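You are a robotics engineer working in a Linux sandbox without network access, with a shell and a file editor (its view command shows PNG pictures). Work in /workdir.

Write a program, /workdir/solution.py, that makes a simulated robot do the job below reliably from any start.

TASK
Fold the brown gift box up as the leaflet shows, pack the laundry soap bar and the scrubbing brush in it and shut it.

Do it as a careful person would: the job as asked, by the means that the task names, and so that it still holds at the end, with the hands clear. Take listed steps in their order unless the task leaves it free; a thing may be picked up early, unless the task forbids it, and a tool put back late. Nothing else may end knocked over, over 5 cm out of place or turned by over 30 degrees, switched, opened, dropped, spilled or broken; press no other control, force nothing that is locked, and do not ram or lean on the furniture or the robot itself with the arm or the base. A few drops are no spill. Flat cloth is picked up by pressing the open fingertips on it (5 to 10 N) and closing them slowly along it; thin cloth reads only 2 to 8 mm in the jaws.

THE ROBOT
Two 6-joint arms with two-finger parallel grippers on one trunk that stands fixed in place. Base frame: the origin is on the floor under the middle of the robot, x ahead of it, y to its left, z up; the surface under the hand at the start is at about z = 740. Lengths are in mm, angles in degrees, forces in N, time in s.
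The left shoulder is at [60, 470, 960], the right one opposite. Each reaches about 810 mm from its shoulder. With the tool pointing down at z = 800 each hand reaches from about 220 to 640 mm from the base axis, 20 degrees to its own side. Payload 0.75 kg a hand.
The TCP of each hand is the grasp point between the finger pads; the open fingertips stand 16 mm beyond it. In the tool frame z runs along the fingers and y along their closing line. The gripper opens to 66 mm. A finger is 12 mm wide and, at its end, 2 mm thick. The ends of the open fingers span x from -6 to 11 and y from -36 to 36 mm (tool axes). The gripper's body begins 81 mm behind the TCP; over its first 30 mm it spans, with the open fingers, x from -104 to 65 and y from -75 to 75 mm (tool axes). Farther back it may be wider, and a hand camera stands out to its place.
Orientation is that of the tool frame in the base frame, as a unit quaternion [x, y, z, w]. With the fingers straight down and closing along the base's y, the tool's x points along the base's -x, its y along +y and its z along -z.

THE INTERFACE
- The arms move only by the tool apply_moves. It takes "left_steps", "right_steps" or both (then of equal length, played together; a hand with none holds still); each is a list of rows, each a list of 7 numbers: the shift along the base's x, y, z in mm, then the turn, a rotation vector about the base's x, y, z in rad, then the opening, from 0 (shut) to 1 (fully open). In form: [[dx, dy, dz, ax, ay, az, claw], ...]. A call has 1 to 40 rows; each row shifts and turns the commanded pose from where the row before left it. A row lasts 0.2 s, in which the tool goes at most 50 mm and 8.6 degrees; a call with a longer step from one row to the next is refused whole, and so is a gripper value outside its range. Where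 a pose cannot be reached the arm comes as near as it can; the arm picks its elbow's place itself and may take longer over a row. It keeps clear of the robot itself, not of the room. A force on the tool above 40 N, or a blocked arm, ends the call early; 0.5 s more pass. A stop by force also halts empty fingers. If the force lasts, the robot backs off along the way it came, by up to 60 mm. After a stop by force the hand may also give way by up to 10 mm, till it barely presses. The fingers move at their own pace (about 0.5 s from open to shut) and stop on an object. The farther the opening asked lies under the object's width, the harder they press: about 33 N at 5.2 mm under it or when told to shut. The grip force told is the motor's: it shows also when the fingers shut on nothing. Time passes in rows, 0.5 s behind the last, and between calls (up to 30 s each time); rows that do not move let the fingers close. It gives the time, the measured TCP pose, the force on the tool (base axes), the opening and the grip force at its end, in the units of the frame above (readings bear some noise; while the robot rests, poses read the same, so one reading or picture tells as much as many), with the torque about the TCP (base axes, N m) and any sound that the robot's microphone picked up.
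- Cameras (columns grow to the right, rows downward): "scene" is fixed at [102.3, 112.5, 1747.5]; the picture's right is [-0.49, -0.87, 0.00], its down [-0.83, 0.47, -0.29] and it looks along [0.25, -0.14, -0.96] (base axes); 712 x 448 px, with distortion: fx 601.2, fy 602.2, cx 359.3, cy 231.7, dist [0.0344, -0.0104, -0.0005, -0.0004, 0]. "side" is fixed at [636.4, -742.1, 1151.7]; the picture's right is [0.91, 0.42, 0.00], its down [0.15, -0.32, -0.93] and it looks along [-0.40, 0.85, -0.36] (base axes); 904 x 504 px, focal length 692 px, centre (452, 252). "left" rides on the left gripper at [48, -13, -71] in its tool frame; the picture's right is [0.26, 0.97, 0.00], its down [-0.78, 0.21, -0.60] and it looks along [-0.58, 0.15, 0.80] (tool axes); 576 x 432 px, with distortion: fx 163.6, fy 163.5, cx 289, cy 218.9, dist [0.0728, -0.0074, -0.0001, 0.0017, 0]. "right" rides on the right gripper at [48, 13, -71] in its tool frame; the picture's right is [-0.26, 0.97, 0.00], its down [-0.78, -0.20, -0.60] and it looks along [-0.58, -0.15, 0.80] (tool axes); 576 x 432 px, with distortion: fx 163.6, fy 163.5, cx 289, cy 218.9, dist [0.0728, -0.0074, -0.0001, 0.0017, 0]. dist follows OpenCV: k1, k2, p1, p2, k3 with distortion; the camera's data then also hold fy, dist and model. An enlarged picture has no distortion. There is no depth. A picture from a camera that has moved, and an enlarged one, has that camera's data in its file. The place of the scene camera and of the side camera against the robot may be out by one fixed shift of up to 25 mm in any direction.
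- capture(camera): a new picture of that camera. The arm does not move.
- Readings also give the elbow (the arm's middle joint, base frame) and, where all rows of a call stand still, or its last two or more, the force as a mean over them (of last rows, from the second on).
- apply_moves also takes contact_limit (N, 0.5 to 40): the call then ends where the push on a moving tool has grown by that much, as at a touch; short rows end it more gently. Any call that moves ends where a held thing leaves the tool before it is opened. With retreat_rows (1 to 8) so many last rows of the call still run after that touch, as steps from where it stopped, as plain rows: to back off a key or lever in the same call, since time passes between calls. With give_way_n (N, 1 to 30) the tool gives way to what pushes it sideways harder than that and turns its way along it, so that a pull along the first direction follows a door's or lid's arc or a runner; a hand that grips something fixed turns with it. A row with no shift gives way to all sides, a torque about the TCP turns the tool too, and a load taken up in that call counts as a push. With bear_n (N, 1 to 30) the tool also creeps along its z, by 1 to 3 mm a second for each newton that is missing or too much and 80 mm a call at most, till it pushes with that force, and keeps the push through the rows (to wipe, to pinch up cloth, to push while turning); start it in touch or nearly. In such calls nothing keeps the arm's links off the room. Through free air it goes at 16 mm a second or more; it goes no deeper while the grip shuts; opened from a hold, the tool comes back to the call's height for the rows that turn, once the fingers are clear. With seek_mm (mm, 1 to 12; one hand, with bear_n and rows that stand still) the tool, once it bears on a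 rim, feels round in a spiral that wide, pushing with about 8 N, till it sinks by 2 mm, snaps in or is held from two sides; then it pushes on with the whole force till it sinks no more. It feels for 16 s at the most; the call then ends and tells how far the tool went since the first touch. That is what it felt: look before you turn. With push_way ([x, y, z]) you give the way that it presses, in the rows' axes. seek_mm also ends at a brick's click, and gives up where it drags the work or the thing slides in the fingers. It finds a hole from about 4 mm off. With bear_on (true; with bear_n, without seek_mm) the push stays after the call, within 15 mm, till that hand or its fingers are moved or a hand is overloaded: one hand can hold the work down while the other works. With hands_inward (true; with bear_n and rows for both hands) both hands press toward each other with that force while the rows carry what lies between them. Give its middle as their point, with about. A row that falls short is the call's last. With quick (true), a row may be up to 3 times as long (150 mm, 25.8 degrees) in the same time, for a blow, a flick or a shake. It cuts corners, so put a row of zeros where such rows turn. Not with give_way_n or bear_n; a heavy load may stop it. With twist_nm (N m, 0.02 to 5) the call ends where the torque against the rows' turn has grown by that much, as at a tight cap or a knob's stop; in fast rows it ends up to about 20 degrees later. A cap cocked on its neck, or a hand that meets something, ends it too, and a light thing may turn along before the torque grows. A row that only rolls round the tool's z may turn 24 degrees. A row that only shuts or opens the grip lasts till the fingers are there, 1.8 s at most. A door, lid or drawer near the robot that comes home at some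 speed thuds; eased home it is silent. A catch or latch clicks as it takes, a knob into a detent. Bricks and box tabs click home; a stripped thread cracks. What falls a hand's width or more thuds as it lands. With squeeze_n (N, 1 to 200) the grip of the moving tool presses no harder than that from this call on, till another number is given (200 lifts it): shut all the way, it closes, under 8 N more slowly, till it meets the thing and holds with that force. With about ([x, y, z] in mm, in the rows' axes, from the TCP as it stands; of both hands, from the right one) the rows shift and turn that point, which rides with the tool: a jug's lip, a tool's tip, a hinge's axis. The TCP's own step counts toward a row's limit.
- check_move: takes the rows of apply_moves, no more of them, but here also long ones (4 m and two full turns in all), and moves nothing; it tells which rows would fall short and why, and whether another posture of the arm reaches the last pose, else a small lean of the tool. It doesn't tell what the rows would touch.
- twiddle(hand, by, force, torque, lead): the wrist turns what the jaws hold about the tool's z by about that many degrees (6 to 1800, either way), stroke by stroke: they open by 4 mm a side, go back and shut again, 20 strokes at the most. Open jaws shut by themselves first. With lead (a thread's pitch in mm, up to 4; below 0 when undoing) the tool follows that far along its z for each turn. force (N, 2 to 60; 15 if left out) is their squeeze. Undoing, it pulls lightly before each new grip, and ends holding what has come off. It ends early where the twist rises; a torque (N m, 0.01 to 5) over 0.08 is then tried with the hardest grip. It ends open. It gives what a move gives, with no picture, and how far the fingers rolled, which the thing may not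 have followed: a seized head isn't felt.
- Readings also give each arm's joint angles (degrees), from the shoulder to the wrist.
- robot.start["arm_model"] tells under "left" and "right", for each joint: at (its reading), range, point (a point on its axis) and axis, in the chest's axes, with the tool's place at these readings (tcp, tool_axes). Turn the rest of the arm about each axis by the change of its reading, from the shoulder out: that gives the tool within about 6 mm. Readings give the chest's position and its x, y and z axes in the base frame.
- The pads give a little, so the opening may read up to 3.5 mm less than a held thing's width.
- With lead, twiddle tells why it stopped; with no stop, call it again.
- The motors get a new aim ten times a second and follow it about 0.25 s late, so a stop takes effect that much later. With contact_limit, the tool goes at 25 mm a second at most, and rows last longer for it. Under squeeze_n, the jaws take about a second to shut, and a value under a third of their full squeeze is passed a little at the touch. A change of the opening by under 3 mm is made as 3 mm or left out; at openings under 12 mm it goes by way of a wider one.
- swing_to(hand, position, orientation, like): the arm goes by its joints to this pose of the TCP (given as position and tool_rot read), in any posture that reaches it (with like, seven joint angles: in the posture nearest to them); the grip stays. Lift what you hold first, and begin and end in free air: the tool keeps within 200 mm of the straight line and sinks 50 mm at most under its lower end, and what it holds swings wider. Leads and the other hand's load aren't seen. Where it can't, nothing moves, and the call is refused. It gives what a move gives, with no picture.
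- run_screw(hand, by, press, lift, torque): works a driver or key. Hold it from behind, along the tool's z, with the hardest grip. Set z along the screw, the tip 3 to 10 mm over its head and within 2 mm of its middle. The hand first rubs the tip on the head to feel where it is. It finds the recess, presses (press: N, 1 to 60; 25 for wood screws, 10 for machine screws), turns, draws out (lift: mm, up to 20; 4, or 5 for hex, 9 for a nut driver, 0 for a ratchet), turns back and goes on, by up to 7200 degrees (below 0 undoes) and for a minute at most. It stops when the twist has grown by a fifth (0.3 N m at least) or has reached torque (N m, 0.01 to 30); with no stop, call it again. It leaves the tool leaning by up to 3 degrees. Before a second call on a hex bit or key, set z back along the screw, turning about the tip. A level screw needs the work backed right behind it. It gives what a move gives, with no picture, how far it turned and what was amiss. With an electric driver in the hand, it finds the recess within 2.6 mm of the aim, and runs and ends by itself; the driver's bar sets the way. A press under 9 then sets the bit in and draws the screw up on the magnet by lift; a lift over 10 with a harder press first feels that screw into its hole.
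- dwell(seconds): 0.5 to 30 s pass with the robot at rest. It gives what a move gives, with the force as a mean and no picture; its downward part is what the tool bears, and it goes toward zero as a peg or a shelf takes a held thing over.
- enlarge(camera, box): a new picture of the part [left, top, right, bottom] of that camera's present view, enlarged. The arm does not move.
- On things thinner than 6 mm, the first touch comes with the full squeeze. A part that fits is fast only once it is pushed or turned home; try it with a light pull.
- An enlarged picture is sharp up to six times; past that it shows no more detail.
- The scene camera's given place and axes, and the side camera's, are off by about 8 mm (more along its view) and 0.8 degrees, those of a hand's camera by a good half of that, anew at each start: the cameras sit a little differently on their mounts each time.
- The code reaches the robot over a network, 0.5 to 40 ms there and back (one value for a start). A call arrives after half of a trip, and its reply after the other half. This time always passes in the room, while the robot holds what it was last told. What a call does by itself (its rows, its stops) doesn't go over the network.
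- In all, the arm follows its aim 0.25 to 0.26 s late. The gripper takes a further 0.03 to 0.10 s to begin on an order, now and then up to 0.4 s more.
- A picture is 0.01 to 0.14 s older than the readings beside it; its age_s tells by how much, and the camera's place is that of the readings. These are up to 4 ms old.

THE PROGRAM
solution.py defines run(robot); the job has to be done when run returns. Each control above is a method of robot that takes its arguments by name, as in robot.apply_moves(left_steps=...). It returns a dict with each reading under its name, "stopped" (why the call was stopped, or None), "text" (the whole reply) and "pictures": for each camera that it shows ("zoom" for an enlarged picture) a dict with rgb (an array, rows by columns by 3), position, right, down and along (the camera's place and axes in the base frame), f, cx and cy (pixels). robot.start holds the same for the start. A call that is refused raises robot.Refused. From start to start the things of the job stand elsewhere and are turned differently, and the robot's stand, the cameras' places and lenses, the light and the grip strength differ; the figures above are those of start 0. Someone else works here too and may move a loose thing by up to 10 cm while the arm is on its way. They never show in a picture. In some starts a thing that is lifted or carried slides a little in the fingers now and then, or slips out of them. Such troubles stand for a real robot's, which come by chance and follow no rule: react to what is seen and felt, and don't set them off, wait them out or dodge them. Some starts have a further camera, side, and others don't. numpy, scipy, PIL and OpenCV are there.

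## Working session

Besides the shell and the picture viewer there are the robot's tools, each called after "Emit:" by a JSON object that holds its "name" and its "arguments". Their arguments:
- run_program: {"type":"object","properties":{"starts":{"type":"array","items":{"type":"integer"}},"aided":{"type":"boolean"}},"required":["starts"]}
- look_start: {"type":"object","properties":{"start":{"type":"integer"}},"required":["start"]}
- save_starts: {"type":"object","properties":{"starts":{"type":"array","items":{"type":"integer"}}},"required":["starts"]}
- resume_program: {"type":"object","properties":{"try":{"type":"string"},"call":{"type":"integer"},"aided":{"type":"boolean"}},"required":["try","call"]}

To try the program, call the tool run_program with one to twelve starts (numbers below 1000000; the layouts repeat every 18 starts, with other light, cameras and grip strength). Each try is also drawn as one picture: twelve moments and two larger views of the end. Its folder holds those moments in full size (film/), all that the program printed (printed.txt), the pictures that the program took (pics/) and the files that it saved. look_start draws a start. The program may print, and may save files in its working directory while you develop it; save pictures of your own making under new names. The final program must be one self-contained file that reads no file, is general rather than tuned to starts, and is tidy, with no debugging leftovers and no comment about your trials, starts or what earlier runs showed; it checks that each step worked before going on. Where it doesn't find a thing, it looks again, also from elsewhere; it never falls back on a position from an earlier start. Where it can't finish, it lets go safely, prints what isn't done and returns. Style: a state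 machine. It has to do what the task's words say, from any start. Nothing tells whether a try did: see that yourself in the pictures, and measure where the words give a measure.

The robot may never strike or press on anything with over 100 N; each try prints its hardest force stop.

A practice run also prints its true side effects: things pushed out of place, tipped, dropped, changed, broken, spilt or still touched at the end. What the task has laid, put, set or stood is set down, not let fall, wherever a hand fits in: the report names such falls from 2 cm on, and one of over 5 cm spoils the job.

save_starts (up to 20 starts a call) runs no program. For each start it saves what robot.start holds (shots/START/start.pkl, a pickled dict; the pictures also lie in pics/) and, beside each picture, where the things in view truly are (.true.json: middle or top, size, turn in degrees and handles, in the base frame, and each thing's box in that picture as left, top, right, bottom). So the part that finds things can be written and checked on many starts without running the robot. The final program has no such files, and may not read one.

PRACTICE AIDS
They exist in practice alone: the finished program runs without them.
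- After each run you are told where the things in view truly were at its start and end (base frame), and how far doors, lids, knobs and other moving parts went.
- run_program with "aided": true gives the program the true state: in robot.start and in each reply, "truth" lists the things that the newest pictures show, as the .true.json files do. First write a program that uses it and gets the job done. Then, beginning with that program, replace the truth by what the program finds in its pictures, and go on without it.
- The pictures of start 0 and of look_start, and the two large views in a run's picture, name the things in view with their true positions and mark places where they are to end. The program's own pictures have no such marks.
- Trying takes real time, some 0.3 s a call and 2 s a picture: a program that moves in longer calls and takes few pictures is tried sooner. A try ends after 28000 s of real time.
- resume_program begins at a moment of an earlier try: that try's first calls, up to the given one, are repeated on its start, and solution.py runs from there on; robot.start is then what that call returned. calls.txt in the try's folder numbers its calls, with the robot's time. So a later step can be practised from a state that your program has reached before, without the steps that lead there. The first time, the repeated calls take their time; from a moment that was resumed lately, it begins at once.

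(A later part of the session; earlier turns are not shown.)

```bash
cd /workdir && cat src/m1_model.py src/m2_rig.py
```

```text
"""Folds the gift box, packs the soap bar and the brush into it and shuts it.

Lengths are in mm, forces in N, angles in degrees unless a name says otherwise.
Box frame: origin on the table under the middle of the base, y toward the lid, z up.
"""
import functools
import heapq
import itertools
from dataclasses import dataclass, replace

import cv2
import numpy as np
from scipy.spatial.transform import Rotation

HANDS = ("left", "right")
OTHER = {"left": "right", "right": "left"}
X, Y, Z = np.eye(3)
TABLE_Z = 740.0


class Trouble(Exception):
    """A step did not go as it should; the state machine looks again and decides."""


# ---------------------------------------------------------------- small geometry

def sind(a):
    return np.sin(np.radians(a))


def cosd(a):
    return np.cos(np.radians(a))


def unit(v):
    v = np.asarray(v, float)
    return v / np.linalg.norm(v, axis=-1, keepdims=True)


def capped(v, most):
    return v * min(1.0, most / max(np.linalg.norm(v), 1e-9))


def wrap(a):
    return (a + 180.0) % 360.0 - 180.0


def from_rotvec(v):
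    return cv2.Rodrigues(np.asarray(v, float))[0]


def to_rotvec(rot):
    return Rotation.from_matrix(rot).as_rotvec()


def turn(axis, degrees):
    return from_rotvec(np.asarray(axis, float) * np.radians(degrees))


def tool_axes(z, y):
    """The tool's orientation with the fingers along z, closing as nearly as may be along y."""
    z = unit(z)
    y = unit(y - z * (y @ z))
    return np.stack([np.cross(y, z), y, z], 1)


@dataclass
class Frame:
    """A rigid transform."""
    rot: np.ndarray
    origin: np.ndarray

    def __call__(self, points):
        return np.asarray(points, float) @ self.rot.T + self.origin

    def __matmul__(self, inner):
        return Frame(self.rot @ inner.rot, self(inner.origin))

    def inverse(self):
        return Frame(self.rot.T, -self.origin @ self.rot)

    def flat(self):
        """Its place on the table as x, y and yaw."""
        return np.array([*self.origin[:2], np.degrees(np.arctan2(self.rot[1, 0], self.rot[0, 0]))])


def on_table(place):
    return Frame(turn(Z, place[2]), np.array([place[0], place[1], TABLE_Z]))


def cuboid_distance(points, low, high):
    """Signed distance from points to an upright cuboid."""
    beyond = np.maximum(np.subtract(low, points), np.subtract(points, high))
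    return np.linalg.norm(np.maximum(beyond, 0), axis=-1) + np.minimum(beyond.max(-1), 0)


# ---------------------------------------------------------------- the blank

BOARD = 2.8


@dataclass
class Panel:
    """A stiff part of the blank, as it lies flat. Its crease runs across `out`, `at` from the middle."""
    parent: str
    out: np.ndarray
    at: float
    outline: np.ndarray

    @property
    def length(self):
        return (self.outline @ self.out[:2]).max() - self.at


def make_panels():
    def both_halves(half):
        return np.array(half + [(-x, y) for x, y in half[::-1]], float)

    panels = {
        "base": Panel("", Y, 0.0, both_halves([(91.5, -76.5), (91.5, 76.5)])),
        "front wall": Panel("base", -Y, 76.5, both_halves([(93, -133.3), (93, -76.5)])),
        "wall top": Panel("front wall", -Y, 133.3, both_halves([(89.5, -140.2), (89.5, -133.3)])),
        "inner wall": Panel("wall top", -Y, 140.2, both_halves([(86, -195.8), (89, -140.2)])),
        "back wall": Panel("base", Y, 76.5, both_halves([(92, 76.5), (92, 133.8)])),
        "lid": Panel("back wall", Y, 133.8, both_halves([(88, 133.8), (88, 276.8)])),
        "lid flap": Panel("lid", Y, 276.8, both_halves([(83, 276.8), (73, 325.4)])),
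    }
    side = np.array([(91.5, -74.6), (148.6, -74.6), (148.6, 74.6), (91.5, 74.6)])
    ear = np.array([(95.3, 73.2), (147, 73.2), (147, 113), (137.2, 133), (95.3, 133)])
    wing = np.array([(87, 138.8), (106, 146.7), (120.5, 164.5), (136, 193.5), (136, 251), (87, 270.3)])
    for name, s in (("left", -1), ("right", 1)):
        panels[f"{name} side"] = Panel("base", s * X, 91.5, side * (s, 1))
        panels[f"{name} front ear"] = Panel(f"{name} side", -Y, 73.2, ear * (s, -1))
        panels[f"{name} back ear"] = Panel(f"{name} side", Y, 73.2, ear * (s, 1))
        panels[f"{name} lid wing"] = Panel("lid", s * X, 87.0, wing * (s, 1))
    return panels


PANELS = make_panels()
CREASES = [name for name in PANELS if name != "base"]
SIDES = ["left side", "right side"]
EARS = ["left front ear", "right front ear", "left back ear", "right back ear"]
WINGS = ["left lid wing", "right lid wing"]
ROLL = ["front wall", "wall top", "inner wall"]
LID = ["back wall", "lid", "lid flap", *WINGS]


def lineage(name):
    """A panel and those that it hangs on."""
    return [name, *lineage(PANELS[name].parent)] if name else []


def crease_axis(name):
    """A point on a panel's crease and the direction about which it folds up, on the flat blank."""
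    panel = PANELS[name]
    return panel.out * panel.at + Z * BOARD / 2, np.cross(panel.out, Z)


def panel_frames(angles):
    """Where each panel of the flat blank goes, in the box frame, at these crease angles."""
    frames = {"base": Frame(np.eye(3), np.zeros(3))}
    for name in CREASES:
        point, axis = crease_axis(name)
        rot = turn(axis, angles.get(name, 0.0))
        frames[name] = frames[PANELS[name].parent] @ Frame(rot, point - rot @ point)
    return frames


def box_distance(points, angles, skip=()):
    """Distance from points in the box frame to the nearest panel."""
    nearest = np.full(points.shape[:-1], np.inf)
    for name, frame in panel_frames(angles).items():
        if name not in skip:
            outline = PANELS[name].outline
            local = (points - frame.origin) @ frame.rot
            nearest = np.minimum(nearest, cuboid_distance(local, [*outline.min(0), 0], [*outline.max(0), BOARD]))
    return nearest


# ---------------------------------------------------------------- the arms

SHOULDER = {"left": np.array([60.0, 470.0, 960.0]), "right": np.array([60.0, -470.0, 960.0])}
MIRROR = {"left": -1, "right": 1}
UPPER_ARM, FOREARM, WRIST_TO_TCP, ELBOW_OFFSET = 305.94, 300.0, 199.8, 11.31
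JOINT_STIFFNESS = np.array([78.0, 260.0, 210.0, 55.0, 110.0, 20.0])  # N m per rad
JOINT_PLAY = np.array([0.13, 0.8, 0.47, 0.17, 0.26, 0.17])
JOINT_SAG = np.array([0.0, 1.3, 0.15, 0.0, 0.0, 0.0])
JAW = 66.0
TIP = np.array([3.2, 0.0, 16.0])
TRUNK_RADIUS = 85.0
PLATFORM = ([-400, -590, 780], [172, 590, 843])


def arm_forward(hand, q):
    """The TCP's position, the tool's orientation and the Jacobian (m, rad) at six joint angles."""
    s, shoulder = MIRROR[hand], SHOULDER[hand]
    waist = turn(Z, s * q[0])
    elbow = shoulder + waist @ turn(Y, q[1] + ELBOW_OFFSET)[:, 2] * UPPER_ARM
    forearm = waist @ turn(Y, q[1] + q[2])
    wrist = elbow + forearm[:, 2] * FOREARM
    rolled = forearm @ turn(Z, s * q[3])
    rot = rolled @ turn(Y, q[4]) @ turn(Z, s * q[5])
    tcp = wrist + rot[:, 2] * WRIST_TO_TCP
    axes = np.array([s * Z, waist[:, 1], waist[:, 1], s * forearm[:, 2], rolled[:, 1], s * rot[:, 2]])
    levers = (tcp - np.array([shoulder, shoulder, elbow, wrist, wrist, wrist])) / 1000
    return tcp, rot, np.hstack([np.cross(axes, levers), axes]).T


def arm_inverse(hand, tcp, rot):
    """Joint angles, the stretch from shoulder to wrist, the wrist and the elbow, for arrays of poses."""
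    s = MIRROR[hand]
    wrist = tcp - rot[..., 2] * WRIST_TO_TCP
    w = wrist - SHOULDER[hand]
    stretch = np.linalg.norm(w, axis=-1)
    d = np.clip(stretch, 50, UPPER_ARM + FOREARM - 0.1)
    azimuth = np.arctan2(w[..., 1], w[..., 0])
    slope = np.arctan2(np.hypot(w[..., 0], w[..., 1]), w[..., 2])
    upper = slope - np.arccos((UPPER_ARM ** 2 + d ** 2 - FOREARM ** 2) / (2 * UPPER_ARM * d))
    fore = slope + np.arccos((FOREARM ** 2 + d ** 2 - UPPER_ARM ** 2) / (2 * FOREARM * d))
    ca, sa, cf, sf = np.cos(azimuth), np.sin(azimuth), np.cos(fore), np.sin(fore)
    axes = np.stack([np.stack(row, -1) for row in
                     ((ca * cf, sa * cf, -sf), (-sa, ca, 0 * ca), (ca * sf, sa * sf, cf))], -2)
    m = axes @ rot
    upper = upper - np.radians(ELBOW_OFFSET)
    q = np.stack([s * azimuth, upper, fore - upper, s * np.arctan2(m[..., 1, 2], m[..., 0, 2]),
                  np.arccos(np.clip(m[..., 2, 2], -1, 1)), s * np.arctan2(m[..., 2, 1], -m[..., 2, 0])], -1)
    return np.degrees(q), stretch, wrist, wrist - axes[..., 2, :] * FOREARM


# The corners of a fingertip, from the middle of its pad, and the edges that run from them toward the hand.
FINGER_CORNERS = np.array([(x, y, 0.0) for x in (-6, 6) for y in (0, 2)])
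FINGER_EDGES = np.array([(x, y, -1.0) for x in (-0.34, 0.34) for y in (0.1, 0.45)])

# The hand as spheres (x, y, z, radius) in the tool frame. A finger's y counts from its pad's tip.
FINGER_BALLS = np.array([(2, 4.5, -2, 9), (-4, 9, -20, 11), (7, 9, -20, 11), (-13, 15, -46, 14), (15, 15, -46, 14),
                         (0, 17, -66, 18)], float)
BODY_BALLS = np.array([*[(x, y, -88, 18) for x in (-9, 9) for y in (-63, -32, 32, 63)], (0, 0, -90, 24),
                       (48, 0, -86, 19), (-18, 0, -116, 34), (-60, 0, -122, 18), (-86, 0, -116, 26),
                       (-104, 0, -106, 26), (0, 0, -155, 36), (0, 0, -200, 38)], float)
FOREARM_BALLS = np.linspace(0.17, 1, 6)
HAND_RADII = np.concatenate([FINGER_BALLS[:, 3], FINGER_BALLS[:, 3], BODY_BALLS[:, 3]])
ARM_RADII = np.concatenate([HAND_RADII, np.full(len(FOREARM_BALLS), 36.0)])
FINGER_COUNT = 2 * len(FINGER_BALLS)


def hand_balls(tcp, rot, width):
    """The centres of the hand's spheres for arrays of poses and openings."""
    side = np.concatenate([np.ones(len(FINGER_BALLS)), -np.ones(len(FINGER_BALLS)), np.zeros(len(BODY_BALLS))])
    local = np.concatenate([FINGER_BALLS[:, :3], FINGER_BALLS[:, :3] * (1, -1, 1), BODY_BALLS[:, :3]])
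    local = local + np.multiply.outer(np.multiply.outer(np.asarray(width) / 2, side), Y)
    return local @ np.swapaxes(rot, -1, -2) + tcp[..., None, :]


def arm_balls(hand, tcp, rot, width):
    """The centres of the spheres of the hand and the forearm."""
    _, _, wrist, elbow = arm_inverse(hand, tcp, rot)
    forearm = wrist[..., None, :] + (elbow - wrist)[..., None, :] * FOREARM_BALLS[:, None]
    return np.concatenate([hand_balls(tcp, rot, width), forearm], -2)


def arm_gap(one, others):
    """The least gap between one arm's spheres (any number of poses) and each of the other arm's poses."""
    a = one.reshape(-1, 3).astype(np.float32) - np.float32([400, 0, 800])
    b = others.astype(np.float32) - np.float32([400, 0, 800])
    square = (b * b).sum(-1)[..., None] + (a * a).sum(-1) - 2 * b @ a.T
    gaps = np.sqrt(np.maximum(square, 0)) - np.resize(ARM_RADII, len(a)).astype(np.float32)
    return (gaps.min(-1) - ARM_RADII).min(-1)


# ---------------------------------------------------------------- moving the arms

@dataclass
class Pose:
    """A pose of the tool with its opening."""
    tcp: np.ndarray
    rot: np.ndarray
    width: float

    def seen_from(self, frame):
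        return Pose(frame(self.tcp), frame.rot @ self.rot, self.width)

    def shifted(self, by):
        return Pose(self.tcp + by, self.rot, self.width)

    def opened(self, width):
        return Pose(self.tcp, self.rot, width)

    def tip(self, finger=0):
        """The tip of the finger on the tool's +y (1) or -y (-1) side, or the point between the tips."""
        return self.tcp + self.rot @ (TIP + Y * finger * self.width / 2)


def posture(hand, pose):
    """The joint angles and the opening for a pose."""
    return np.append(arm_inverse(hand, pose.tcp, pose.rot)[0], pose.width)


def posed(hand, q):
    return Pose(*arm_forward(hand, q)[:2], q[6])


def tip_at(point, rot, width=0.0, finger=0):
    """The pose that puts a fingertip at a point."""
    return Pose(point - rot @ (TIP + Y * finger * width / 2), rot, width)


def swung(pose, finger, axis, degrees):
    """The pose turned about one of its fingertips."""
    return tip_at(pose.tip(finger), turn(axis, degrees) @ pose.rot, pose.width, finger)


def nudged(frame, by):
    """A frame shifted by the first three numbers and turned about its origin by the last three."""
    return Frame(from_rotvec(np.radians(by[3:])) @ frame.rot, frame.origin + by[:3])


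class Calibration:
    """How an arm truly stands against its readings: offsets of its joints, of its foot and of its camera's mount."""
    SPREAD = np.array([0.6, 0.5, 0.5, 2.0, 2.0, 3.0, 6.0, 3.0, 2.5, 0.25, 0.25, 0.1, 4.3, 3.0, 4.3, 0.4, 0.4, 0.4])
    DRIFT = np.array([0.02, 0.02, 0.02, 0.06, 0.06, 0.06, 0.4, 0.4, 0.4, 0.02, 0.02, 0, 0, 0, 0, 0, 0, 0])
    MOUNT = slice(12, 18)

    def __init__(self, hand, values=np.zeros(18)):
        s, shoulder = MIRROR[hand], Frame(np.eye(3), SHOULDER[hand])
        self.hand, self.offsets = hand, np.append(values[:6], 0)
        self.foot = nudged(shoulder, values[6:12]) @ shoulder.inverse()
        axes = tool_axes((-0.5767, -0.1527 * s, 0.8025), np.array([-0.7758, -0.2052 * s, -0.5966]))
        self.mount = nudged(Frame(axes, np.array([48.0, 13.0 * s, -71.0])), values[self.MOUNT])

    def true_pose(self, read):
        return posed(self.hand, posture(self.hand, read) + self.offsets).seen_from(self.foot)

    def read_posture(self, pose):
        return posture(self.hand, pose.seen_from(self.foot.inverse())) - self.offsets

    def camera(self, pose):
        return Frame(pose.rot, pose.tcp) @ self.mount


class Rig:
    """The robot's two arms.

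    `aim` is where each tool would rest now if nothing touched it. What is `sent` differs from that by the joints'
    sag, and by their friction, which makes each joint trail in the direction of its `lead`.
    """

    def __init__(self, robot):
        self.robot = robot
        self.reply = robot.start
        self.heard = ""
        self.calibration = {hand: Calibration(hand) for hand in HANDS}
        self.aim = {hand: self.pose(hand) for hand in HANDS}
        self.lead = {hand: np.zeros(6) for hand in HANDS}
        self.sent = {hand: self.command(hand) for hand in HANDS}

    def take(self, reply):
        if "left_position" in reply:
            self.reply = reply
            self.heard += reply["text"]
        return reply

    def recalibrate(self, calibration):
        hand = calibration.hand
        self.aim[hand] = calibration.true_pose(posed(hand, self.calibration[hand].read_posture(self.aim[hand])))
        self.calibration[hand] = calibration

    def pose(self, hand):
        return self.calibration[hand].true_pose(self.reading(hand))

    def reading(self, hand):
        rot = Rotation.from_quat(self.reply[f"{hand}_tool_rot"]).as_matrix()
        width = float(np.clip(self.reply[f"{hand}_width"], 0, JAW))
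        return Pose(np.array(self.reply[f"{hand}_position"], float), rot, width)

    def joints(self, hand):
        return np.delete(self.reply[f"{hand}_joint angles"], 2)

    def effort(self, hand):
        """The force with which the tool pushes."""
        return -np.array(self.reply[f"{hand}_force"], float)

    def moment(self, hand):
        return np.array(self.reply[f"{hand}_moment"], float)

    def command(self, hand):
        q = self.calibration[hand].read_posture(self.aim[hand])
        return posed(hand, q + np.append(JOINT_PLAY * self.lead[hand] - JOINT_SAG, 0))

    def next_row(self, hand):
        """The row that takes the command as near to the aim as one row can."""
        last, goal = self.sent[hand], self.command(hand)
        shift, spin = capped(goal.tcp - last.tcp, 49.5), capped(to_rotvec(goal.rot @ last.rot.T), np.radians(8.5))
        self.sent[hand] = Pose(last.tcp + shift, from_rotvec(spin) @ last.rot, goal.width)
        return [*map(float, shift), *map(float, spin), float(np.clip(goal.width / JAW, 0, 1))]

    def rows_to(self, hand, poses, step, angle, stuck):
        rows = []
        for pose in poses:
            start = self.aim[hand]
            shift, spin = pose.tcp - start.tcp, to_rotvec(pose.rot @ start.rot.T)
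            count = int(np.ceil(max(np.linalg.norm(shift) / step, np.degrees(np.linalg.norm(spin)) / angle, 1e-6)))
            for share in np.linspace(0, 1, count + 1)[1:]:
                before = posture(hand, self.aim[hand])
                self.aim[hand] = Pose(start.tcp + shift * share, from_rotvec(spin * share) @ start.rot, pose.width)
                if not stuck:
                    self.lead[hand] = np.clip(self.lead[hand] + 25 * (posture(hand, self.aim[hand]) - before)[:6], -1, 1)
                rows.append(self.next_row(hand))
        while max(map(abs, (row := self.next_row(hand))[:6])) > 1e-4:
            rows.append(row)
        return rows

    def move(self, paths, step=40.0, angle=8.0, stuck=False, **options):
        """Takes the hands through their lists of poses, together. A tool that is stuck only changes its push."""
        rows = {hand: self.rows_to(hand, poses, step, angle, stuck) for hand, poses in paths.items()}
        count = max(map(len, rows.values()))
        for hand in rows:
            rows[hand] += [[0.0] * 6 + [rows[hand][-1][6]]] * (count - len(rows[hand]))
        for first in range(0, count, 40):
            steps = {f"{hand}_steps": part[first:first + 40] for hand, part in rows.items()}
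            reply = self.take(self.robot.apply_moves(**steps, **options))
            if reply["stopped"]:
                for hand in rows:
                    self.sent[hand], self.lead[hand] = self.reading(hand).opened(self.aim[hand].width), np.zeros(6)
                    sagged = posed(hand, posture(hand, self.sent[hand]) + np.append(JOINT_SAG, 0))
                    self.aim[hand] = self.calibration[hand].true_pose(sagged)
                raise Trouble(reply["stopped"])

    def go(self, hand, *poses, **options):
        self.move({hand: poses}, **options)

    def settle(self, *hands, within=1.5, tries=2):
        """In free air: takes the readings as the truth about the aims, and moves again where they are off."""
        goals = {hand: self.aim[hand] for hand in hands}
        for tries_left in range(tries, -1, -1):
            for hand in hands:
                self.aim[hand] = self.pose(hand).opened(goals[hand].width)
                self.sent[hand] = self.command(hand)
            off = {hand: [goal] for hand, goal in goals.items() if np.linalg.norm(goal.tcp - self.aim[hand].tcp) > within}
            if not off or not tries_left:
                return
            self.move(off)

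    def sprung(self, hand, pose, force):
        """The aim at which the soft arm pushes with that much more force than it does at `pose`."""
        jacobian = arm_forward(hand, self.joints(hand))[2]
        give = jacobian @ (jacobian[:3].T @ force / JOINT_STIFFNESS)
        return Pose(pose.tcp + 1000 * give[:3], from_rotvec(give[3:]) @ pose.rot, pose.width)

    def push(self, hand, force):
        self.go(hand, self.sprung(hand, self.aim[hand], force), stuck=True)

    def lag_force(self, hand, goal):
        """How much harder the arm would have to push to get its TCP to a goal."""
        jacobian = arm_forward(hand, self.joints(hand))[2][:3]
        return np.linalg.solve(1000 * jacobian @ (jacobian / JOINT_STIFFNESS).T, goal.tcp - self.pose(hand).tcp)

    def follow(self, hand, path, most=8.0, step=12.0, note=None):
        """Goes through pairs of a pose and the force expected there, and pushes up to `most` harder where it lags."""
        extra = np.zeros(3)
        for pose, force in path:
            self.go(hand, self.sprung(hand, pose, force + extra), step=step)
            extra = capped(extra + 0.6 * self.lag_force(hand, pose), most)
            if note: note(f"lag {np.round(pose.tcp - self.pose(hand).tcp)}")

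    def hold_force(self, hand, force, tries=2, within=2.5):
        """Brings the push of a tool that is stuck on something to this force."""
        for _ in range(tries):
            error = force - self.effort(hand)
            if np.linalg.norm(error) < within:
                return
            self.push(hand, 0.7 * error)

    def touch(self, hand, pose):
        """Comes straight down to a pose, or on beyond it, until a fingertip touches something firm."""
        self.go(hand, pose.shifted(Z * 9), step=25)
        self.settle(hand, tries=0)
        free = self.effort(hand)[2]
        for depth in (1, 5, 9, 13, 17):
            self.go(hand, pose.shifted(-Z * depth), step=5)
            if free - self.effort(hand)[2] > 4.5:
                return
        raise Trouble("the finger found nothing to press on")

    def press_on(self, hand, pose, force):
        self.touch(hand, pose)
        self.hold_force(hand, force, tries=4, within=3.5)

    def picture(self, camera):
        return self.take(self.robot.capture(camera=camera))["pictures"][camera]

    def enlarged(self, camera, box):
        return self.take(self.robot.enlarge(camera=camera, box=[int(side) for side in box]))["pictures"]["zoom"]
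```

```bash
cd /workdir && cat src/m3_plan.py src/m7_job.py
```

```text
# ---------------------------------------------------------------- planning

SIZES = {"soap bar": np.array([105.0, 48.0, 28.0]), "brush": np.array([100.0, 44.0, 31.0])}
LEAFLET = np.array([(x, y, z) for x, z in ((0, 0), (90, 285)) for y in (-215, 215)], float)
LOW_JOINTS = np.array([-170.0, -95.0, 8.0, -160.0, 16.0, -162.0])
HIGH_JOINTS = np.array([170.0, 66.0, 165.0, 160.0, 120.0, 162.0])
LONGEST_STRETCH = 585.0
HOVER = 90.0
EASY, BEARABLE = 3.0, 4.0  # costs of plans
PARKED = {"left": np.array([12.0, -25.0, 115.0, 0.0, 80.0, 0.0]), "right": np.array([12.0, -25.0, 115.0, 0.0, 80.0, 0.0])}


@dataclass
class World:
    """What is known of the room. The x of `edge` and of `leaflet` points away from the robot."""
    box: Frame
    edge: Frame
    leaflet: Frame
    things: dict
    angles: dict

    def distance(self, points, skip=()):
        """Distance from points to the robot's platform and trunk, the leaflet and the loose things."""
        nearest = np.minimum(cuboid_distance(points, *PLATFORM), np.hypot(points[..., 0], points[..., 1]) - TRUNK_RADIUS)
        local = self.leaflet.inverse()(points)
        nearest = np.minimum(nearest, np.maximum(0.3 * local[..., 2] - 0.95 * local[..., 0], abs(local[..., 1]) - 260))
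        for name, frame in self.things.items():
            if name not in skip:
                size = SIZES[name]
                nearest = np.minimum(nearest, cuboid_distance(frame.inverse()(points), size * (-0.5, -0.5, 0),
                                                              size * (0.5, 0.5, 1)))
        return nearest


@dataclass
class Way:
    """One way in which a hand may do its part of a step, as key poses in the box frame."""
    cost: float
    keys: list
    style: object = None


class Choice:
    """Ways with equally many key poses, less those that would run into the table or the box."""

    def __init__(self, ways, stages, touched=()):
        tcp = np.array([[key.tcp for key in way.keys] for way in ways])
        rot = np.array([[key.rot for key in way.keys] for way in ways])
        width = np.array([[key.width for key in way.keys] for way in ways])
        balls = hand_balls(tcp, rot, width)
        fingers, body = balls[..., :FINGER_COUNT, :], balls[..., FINGER_COUNT:, :]
        room = (body[..., 2] - HAND_RADII[FINGER_COUNT:]).min((1, 2)) - 8
        for key, angles in stages:
            room = np.minimum(room, (box_distance(body[:, key], angles) - HAND_RADII[FINGER_COUNT:]).min(1) - 8)
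            room = np.minimum(room, (box_distance(fingers[:, key], angles, touched) - HAND_RADII[:FINGER_COUNT]).min(1))
        keep = np.flatnonzero(room > 0)
        self.ways = [ways[i] for i in keep]
        self.tcp, self.rot, self.width = tcp[keep], rot[keep], width[keep]
        self.cost = np.array([way.cost for way in self.ways]) + np.maximum(0, 1 - room[keep] / 6)

    def within_reach(self, hand, world, touched=()):
        """The numbers of the ways that this arm can go, with their costs and the arm's spheres."""
        tcp, rot = world.box(self.tcp), world.box.rot @ self.rot
        q, stretch, _, _ = arm_inverse(hand, tcp, rot)
        slack = np.minimum(q - LOW_JOINTS, HIGH_JOINTS - q).min((1, 2))
        stretch = stretch.max(1)
        smooth = abs(np.diff(q, axis=1)).max((1, 2)) < 120
        found = np.flatnonzero((slack > 0) & (stretch < LONGEST_STRETCH) & smooth)
        balls = arm_balls(hand, tcp[found], rot[found], self.width[found])
        room = (world.distance(balls, touched) - ARM_RADII).min((1, 2))
        cost = (self.cost[found] + np.maximum(0, 1 - slack[found] / 15) + np.maximum(0, stretch[found] - 545) / 40
                + np.maximum(0, 1 - room / 30))
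        free = room > 8
        return found[free], cost[free], balls[free]


@functools.cache
def tool_turns(leans, azimuths, rolls):
    """Orientations of the tool that point down, upright or leaning, each with its lean."""
    return [(lean, tool_axes(turn(Z, azimuth) @ (sind(lean), 0, -cosd(lean)), Y) @ turn(Z, roll))
            for lean in leans for azimuth in range(0, 360, azimuths if lean else 360) for roll in range(0, 360, rolls)]


def anchor_ways(spots, leans=(0, 15, 28, 40), azimuths=30, rolls=45):
    """Shut fingers that press on one of these spots."""
    return [Way((lean / 35) ** 2, [tip_at(spot + Z * (HOVER - 20), rot), tip_at(spot, rot)], spot)
            for spot in spots for lean, rot in tool_turns(leans, azimuths, rolls)]


@dataclass
class Plan:
    """Which hand works in which way, and how the other one holds the box meanwhile."""
    cost: float
    hand: str
    way: Way
    anchor: Way = None


def best_plan(step, world, enough=0.0):
    """The cheapest plan for a step, or the first whose cost is low enough, or None."""
    best = None
    for hand in HANDS:
        numbers, costs, balls = step.work.within_reach(hand, world, step.touched)
        if len(numbers) and step.anchors:
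            holds, hold_costs, hold_balls = step.anchors.within_reach(OTHER[hand], world, step.touched)
            spots = np.array([step.anchors.ways[i].style for i in holds]).reshape(-1, 3)
            hold_costs = hold_costs + np.where(world.edge.inverse()(world.box(spots))[:, 0] > 25, 0, np.inf)
        for i in np.argsort(costs)[:12]:
            way = step.work.ways[numbers[i]]
            bound = best.cost if best else 12.0
            if costs[i] >= bound or not step.allows(hand, way, world):
                continue
            if not step.anchors:
                best = Plan(costs[i], hand, way)
                continue
            totals = costs[i] + hold_costs + step.anchor_cost(way, spots)
            order = np.argsort(totals)
            for first in range(0, len(order), 60):
                some = order[first:first + 60]
                if totals[some[0]] >= bound:
                    break
                gaps = arm_gap(balls[i], hold_balls[some]).min(1)
                paid = np.where(gaps > 12, totals[some] + np.maximum(0, 45 - gaps) / 15, np.inf)
                if paid.min() < bound:
                    bound = paid.min()
                    best = Plan(bound, hand, way, step.anchors.ways[holds[some[paid.argmin()]]])
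            if best and best.cost <= enough:
                return best
    return best


def plan_cost(step, world):
    plan = best_plan(step, world, enough=1.2)
    return max(1.0, plan.cost) if plan and plan.cost < BEARABLE else 2 * BEARABLE


def joint_line(hand, start, end, count):
    """Poses along a straight line between two sets of joint angles and openings."""
    return [posed(hand, q) for q in np.linspace(start, end, count)]


def find_route(world, starts, goals, busy):
    """Pairs of postures through which both arms get from their starts to their goals without touching anything."""
    stops = {}
    for hand in HANDS:
        raised = [pose.shifted(Z * 110) for pose in (starts[hand], goals[hand])]
        stops[hand] = [posture(hand, starts[hand]), posture(hand, goals[hand]), np.append(PARKED[hand], goals[hand].width)]
        stops[hand] += [posture(hand, pose) for pose in raised if arm_inverse(hand, pose.tcp, pose.rot)[1] < 600]
        if hand == busy:
            del stops[hand][2:]

    @functools.cache
    def sweep(hand, a, b):
        poses = joint_line(hand, stops[hand][a], stops[hand][b], 16)
        balls = np.array([arm_balls(hand, pose.tcp, pose.rot, pose.width) for pose in poses])
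        room = np.minimum(world.distance(balls), box_distance(world.box.inverse()(balls), world.angles))
        return balls, (np.minimum(room, balls[..., 2] - TABLE_Z) - ARM_RADII).min(1)

    def is_free(here, there):
        (left, left_room), (right, right_room) = (sweep(hand, a, b) for hand, a, b in zip(HANDS, here, there))
        between = np.array([arm_gap(one, other[None])[0] for one, other in zip(left, right)])
        return all(room.min() > min(30, room[0] - 4, room[-1] - 4) and room[1:-1].min() > min(8, room[0] - 4)
                   for room in (left_room, right_room, between))

    def duration(here, there):
        return 15 + max(abs(stops[hand][a] - stops[hand][b])[:6].max() for hand, a, b in zip(HANDS, here, there))

    pairs = list(itertools.product(*(range(len(stops[hand])) for hand in HANDS)))
    queue, reached = [(0.0, [(0, 0)])], set()
    while queue:
        time, route = heapq.heappop(queue)
        if route[-1] in reached or (len(route) > 1 and not is_free(*route[-2:])):
            continue
        if route[-1] == (1, 1):
            return [{hand: stops[hand][i] for hand, i in zip(HANDS, pair)} for pair in route]
        reached.add(route[-1])
        for pair in pairs:
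            heapq.heappush(queue, (time + duration(route[-1], pair), route + [pair]))
    raise Trouble("no free way for the arms")


def travel(rig, world, goals, busy=None):
    """Takes the hands through free air to their goals. A hand without one comes back if it makes way; a busy one stays."""
    starts = {hand: rig.pose(hand) if hand == busy else rig.aim[hand] for hand in HANDS}
    route = find_route(world, starts, {**starts, **goals}, busy)
    paths = {hand: [] for hand in HANDS if hand != busy}
    for here, there in zip(route, route[1:]):
        count = 1
        for hand in paths:
            poses = joint_line(hand, here[hand], there[hand], 9)
            for a, b in zip(poses, poses[1:]):
                spin = np.degrees(np.linalg.norm(to_rotvec(b.rot @ a.rot.T)))
                count = max(count, 8 * np.linalg.norm(b.tcp - a.tcp) / 42, 8 * spin / 7.8)
        for hand in paths:
            paths[hand] += joint_line(hand, here[hand], there[hand], int(count) + 2)[1:]
    rig.move(paths, step=49.0, angle=8.5)


# ---------------------------------------------------------------- what is still to be folded

def across_from(side):
    return grid(-PANELS[side].out[0] * np.array([20, 45, 70]), (-100, -50, 0, 50, 100))


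def ears_of(side):
    return [ear for ear in EARS if PANELS[ear].parent == side]


def side_steps(angles):
    steps = []
    for name in SIDES:
        if angles[name] < 5:
            steps.append(Nick(name, angles, (-40, 0, 40)))
        elif angles[name] < 78 and max(angles[ear] for ear in ears_of(name)) < 30:
            steps.append(Fold(name, angles, (-50, 0, 50), across_from(name)))
    return steps


def ear_steps(angles):
    steps = []
    for side in SIDES:
        ears = [TuckEar(ear, angles) for ear in ears_of(side) if angles[ear] < 78]
        steps += ears if ears or angles[side] > 80 else [StandSide(side, angles, across_from(side))]
    return steps


def front_steps(angles):
    if angles["front wall"] > 82 and sum(angles[name] for name in ROLL) > 260:
        return []
    if angles["front wall"] > 30:
        return [RollOver(angles)]
    if edge_of("inner wall", angles)[2] > 6:
        return [RaiseFront(angles)]
    return [Nick("inner wall", angles, (-15, 0, 15))]


def lid_edge_steps(angles):
    steps = []
    for name in (*WINGS, "lid flap"):
        out = PANELS[name].out
        offsets = np.array([210.0, 222.0, 235.0]) * out[0] if name in WINGS else (-40, 0, 40)
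        if angles[name] < 5:
            steps.append(Nick(name, angles, offsets))
        elif angles[name] < 82:
            spots = grid(-out[0] * np.array([20, 45, 65]), (110, 160, 205, 250)) if name in WINGS else grid((-50, 0, 50), (45, 105, 150))
            steps.append(Fold(name, angles, offsets, spots, top=175.0, press=22.0))
    return steps


FOLDING = [side_steps, ear_steps, front_steps, lid_edge_steps]


def steps_ahead(stage, angles):
    """The steps that will be needed in this stage and the next, each with its weight in choosing a place."""
    ahead = []
    for weight, wanted in zip((1.0, 0.3), FOLDING[FOLDING.index(stage) if stage in FOLDING else 2:]):
        while steps := wanted(angles):
            ahead += [(step, weight) for step in steps]
            for step in steps:
                angles = {**angles, **step.result}
    return ahead


def lookout(hand, target, distance):
    """A pose in which the hand's camera has a point on the table well in view, from the side of its own shoulder."""
    heading = (target - SHOULDER[hand]) * (1, 1, 0)
    lean = np.degrees(np.arcsin(np.clip((np.linalg.norm(heading) - 215) / (distance + WRIST_TO_TCP), 0.1, 0.72)))
    ahead = unit(heading) * sind(lean) - Z * cosd(lean)
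    tcp = target - ahead * distance
    tcp -= unit(heading) * max(0, np.linalg.norm((tcp - ahead * WRIST_TO_TCP - SHOULDER[hand])[:2]) - 500)
    return Pose(tcp, tool_axes(ahead, np.cross(Z, heading)), 0.0)


class Job:
    def __init__(self, robot):
        self.rig, self.sight = Rig(robot), Sight()
        self.world = self.scene = None
        self.doubtful = []

    def view(self, source, picture=None):
        rig = self.rig
        view = View(source, picture or rig.picture(source), rig.reading(source) if source in HANDS else None)
        view.camera = self.sight.camera(view)
        balls = [arm_balls(hand, *vars(rig.pose(hand)).values()) for hand in HANDS]
        view.mask(np.vstack(balls), np.tile(ARM_RADII, 2), [(Frame(np.eye(3), np.zeros(3)), *map(np.array, PLATFORM))])
        return view

    def close_up(self):
        """An enlarged view of the box from the scene camera."""
        size = np.array(self.scene.maps.shape[1::-1])
        pixels = self.scene.project(self.world.box(np.vstack(slabs(self.world.angles))))
        half = max(np.ptp(pixels, axis=0) / size * 0.5 + 0.07)
        if half > 0.42:
            return self.view("scene")
        middle = np.clip((pixels.min(0) + pixels.max(0)) / 2, half * size, (1 - half) * size)
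        return self.view("scene", self.rig.enlarged("scene", [*(middle - half * size), *(middle + half * size)]))

    def adopt(self):
        """Takes over what the sight has made of the last views."""
        self.world = replace(self.world, box=self.sight.box, angles=self.sight.angles)
        for hand in HANDS:
            self.rig.recalibrate(self.sight.calibration(hand))

    def see_room(self, views, anew):
        """Finds the loose things and, `anew`, the table's edge and the leaflet."""
        world, grounds = self.world, [Ground(view) for view in views]
        near = world.box.flat()
        for ground in grounds:
            ground.leave_out([world.box(corners) for corners in slabs(world.angles)])
        if anew:
            world.edge = find_edge(grounds, near)
            world.leaflet = find_leaflet(grounds, world.edge, near)[1]
        for ground in grounds:
            ground.leave_out([world.leaflet(LEAFLET)], 16)
            ground.known &= (ground.cells - world.edge.origin[:2]) @ world.edge.rot[:2, 0] > 0
        for name in SIZES:
            fit, frame = find_thing(name, grounds, near, 600)
            if fit > 0.6:
                world.things[name] = frame

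    def first_look(self):
        views = [self.view(source, self.rig.robot.start["pictures"][source]) for source in ("scene", *HANDS)]
        for view in views[1:]:
            self.sight.see_fingers(view)
        self.sight.search_box(views, np.array([400.0, 0.0, 0.0]), 450, 180)
        self.sight.refine(views, rounds=9)
        self.scene, self.world = views[0], World(self.sight.box, None, None, {}, self.sight.angles)
        self.adopt()
        self.see_room(views, anew=True)
        self.survey(wide=True)

    def survey(self, wide=False):
        """Draws both hands back, and looks at the box with their cameras and the scene camera."""
        world, doubtful = self.world, self.doubtful
        corners = [corners for name, corners in zip(PANELS, slabs(world.angles)) if name in doubtful or not doubtful]
        target = world.box(np.vstack(corners).mean(0) * (0.7, 0.7, 0))
        travel(self.rig, world, {hand: lookout(hand, target, 420 if wide else 300) for hand in HANDS})
        views = [self.view("scene") if wide else self.close_up(), *map(self.view, HANDS)]
        self.sight.track(views, doubtful)
        self.doubtful = []
        self.adopt()
        self.see_room(views, wide)

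    def glance(self, hands, slid=1.0):
        """Makes sure from close by that the box is where it was, and learns how the hands stand to it."""
        self.sight.loosen(slid)
        if not self.sight.try_refine([self.view(hand) for hand in hands]):
            raise Trouble("the box is not where it was")
        self.adopt()
        return self.world.box

    def expect(self, angles):
        for name, angle in angles.items():
            self.sight.assume_angle(name, angle, 6.0)
        self.adopt()

    def parked(self, hand):
        return Pose(*arm_forward(hand, PARKED[hand])[:2], 0.0)

    def slide_to(self, goal):
        step = Slide(self.world.angles)
        grips, place = step.plan(self.world, goal)
        travel(self.rig, self.world, {hand: grips[hand].keys[0].seen_from(self.world.box) for hand in HANDS})
        self.glance(HANDS)
        step.perform(self, grips, place)
        self.sight.assume(Sight.PART["box"], place, (8, 8, 4))
        self.adopt()
        self.survey()

    def carry_out(self, step, plan):
        goals = {plan.hand: plan.way.keys[0].seen_from(self.world.box)}
        if plan.anchor:
            goals[OTHER[plan.hand]] = plan.anchor.keys[0].seen_from(self.world.box)
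        travel(self.rig, self.world, {OTHER[plan.hand]: self.parked(OTHER[plan.hand]), **goals})
        self.rig.settle(*goals, within=3, tries=1)
        self.glance([OTHER[plan.hand] if plan.anchor else plan.hand])
        self.doubtful = list(step.result)
        step.perform(self, plan)
        self.expect(step.result)
        self.survey()

    def withdraw(self):
        """Takes the load off both hands, and draws them back and up from whatever they touch."""
        rig, paths = self.rig, {}
        for hand in HANDS:
            here = rig.pose(hand)
            if here.tcp[2] < TABLE_Z + 170:
                here = here.opened(min(JAW, here.width + 10) if here.width > 2 else 0)
                back = here.shifted(Z * 12 - here.rot[:, 2] * 30)
                paths[hand] = [here, here, back, back.shifted(Z * 70)]
        if paths:
            rig.move(paths, step=15, squeeze_n=200)

    def recover(self):
        self.withdraw()
        self.survey()

    def fold(self, stage):
        """Does one step of a stage, or slides the box to where one can be done. True once the stage is complete."""
        steps = stage(self.world.angles)
        plans = [(plan, step) for step in steps if (plan := best_plan(step, self.world)) and plan.cost < BEARABLE]
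        if plans:
            plan, step = min(plans, key=lambda pair: pair[0].cost)
            self.carry_out(step, plan)
        elif steps:
            self.slide_to(choose_place(self.world, steps, steps_ahead(stage, self.world.angles)))
        return not steps
```

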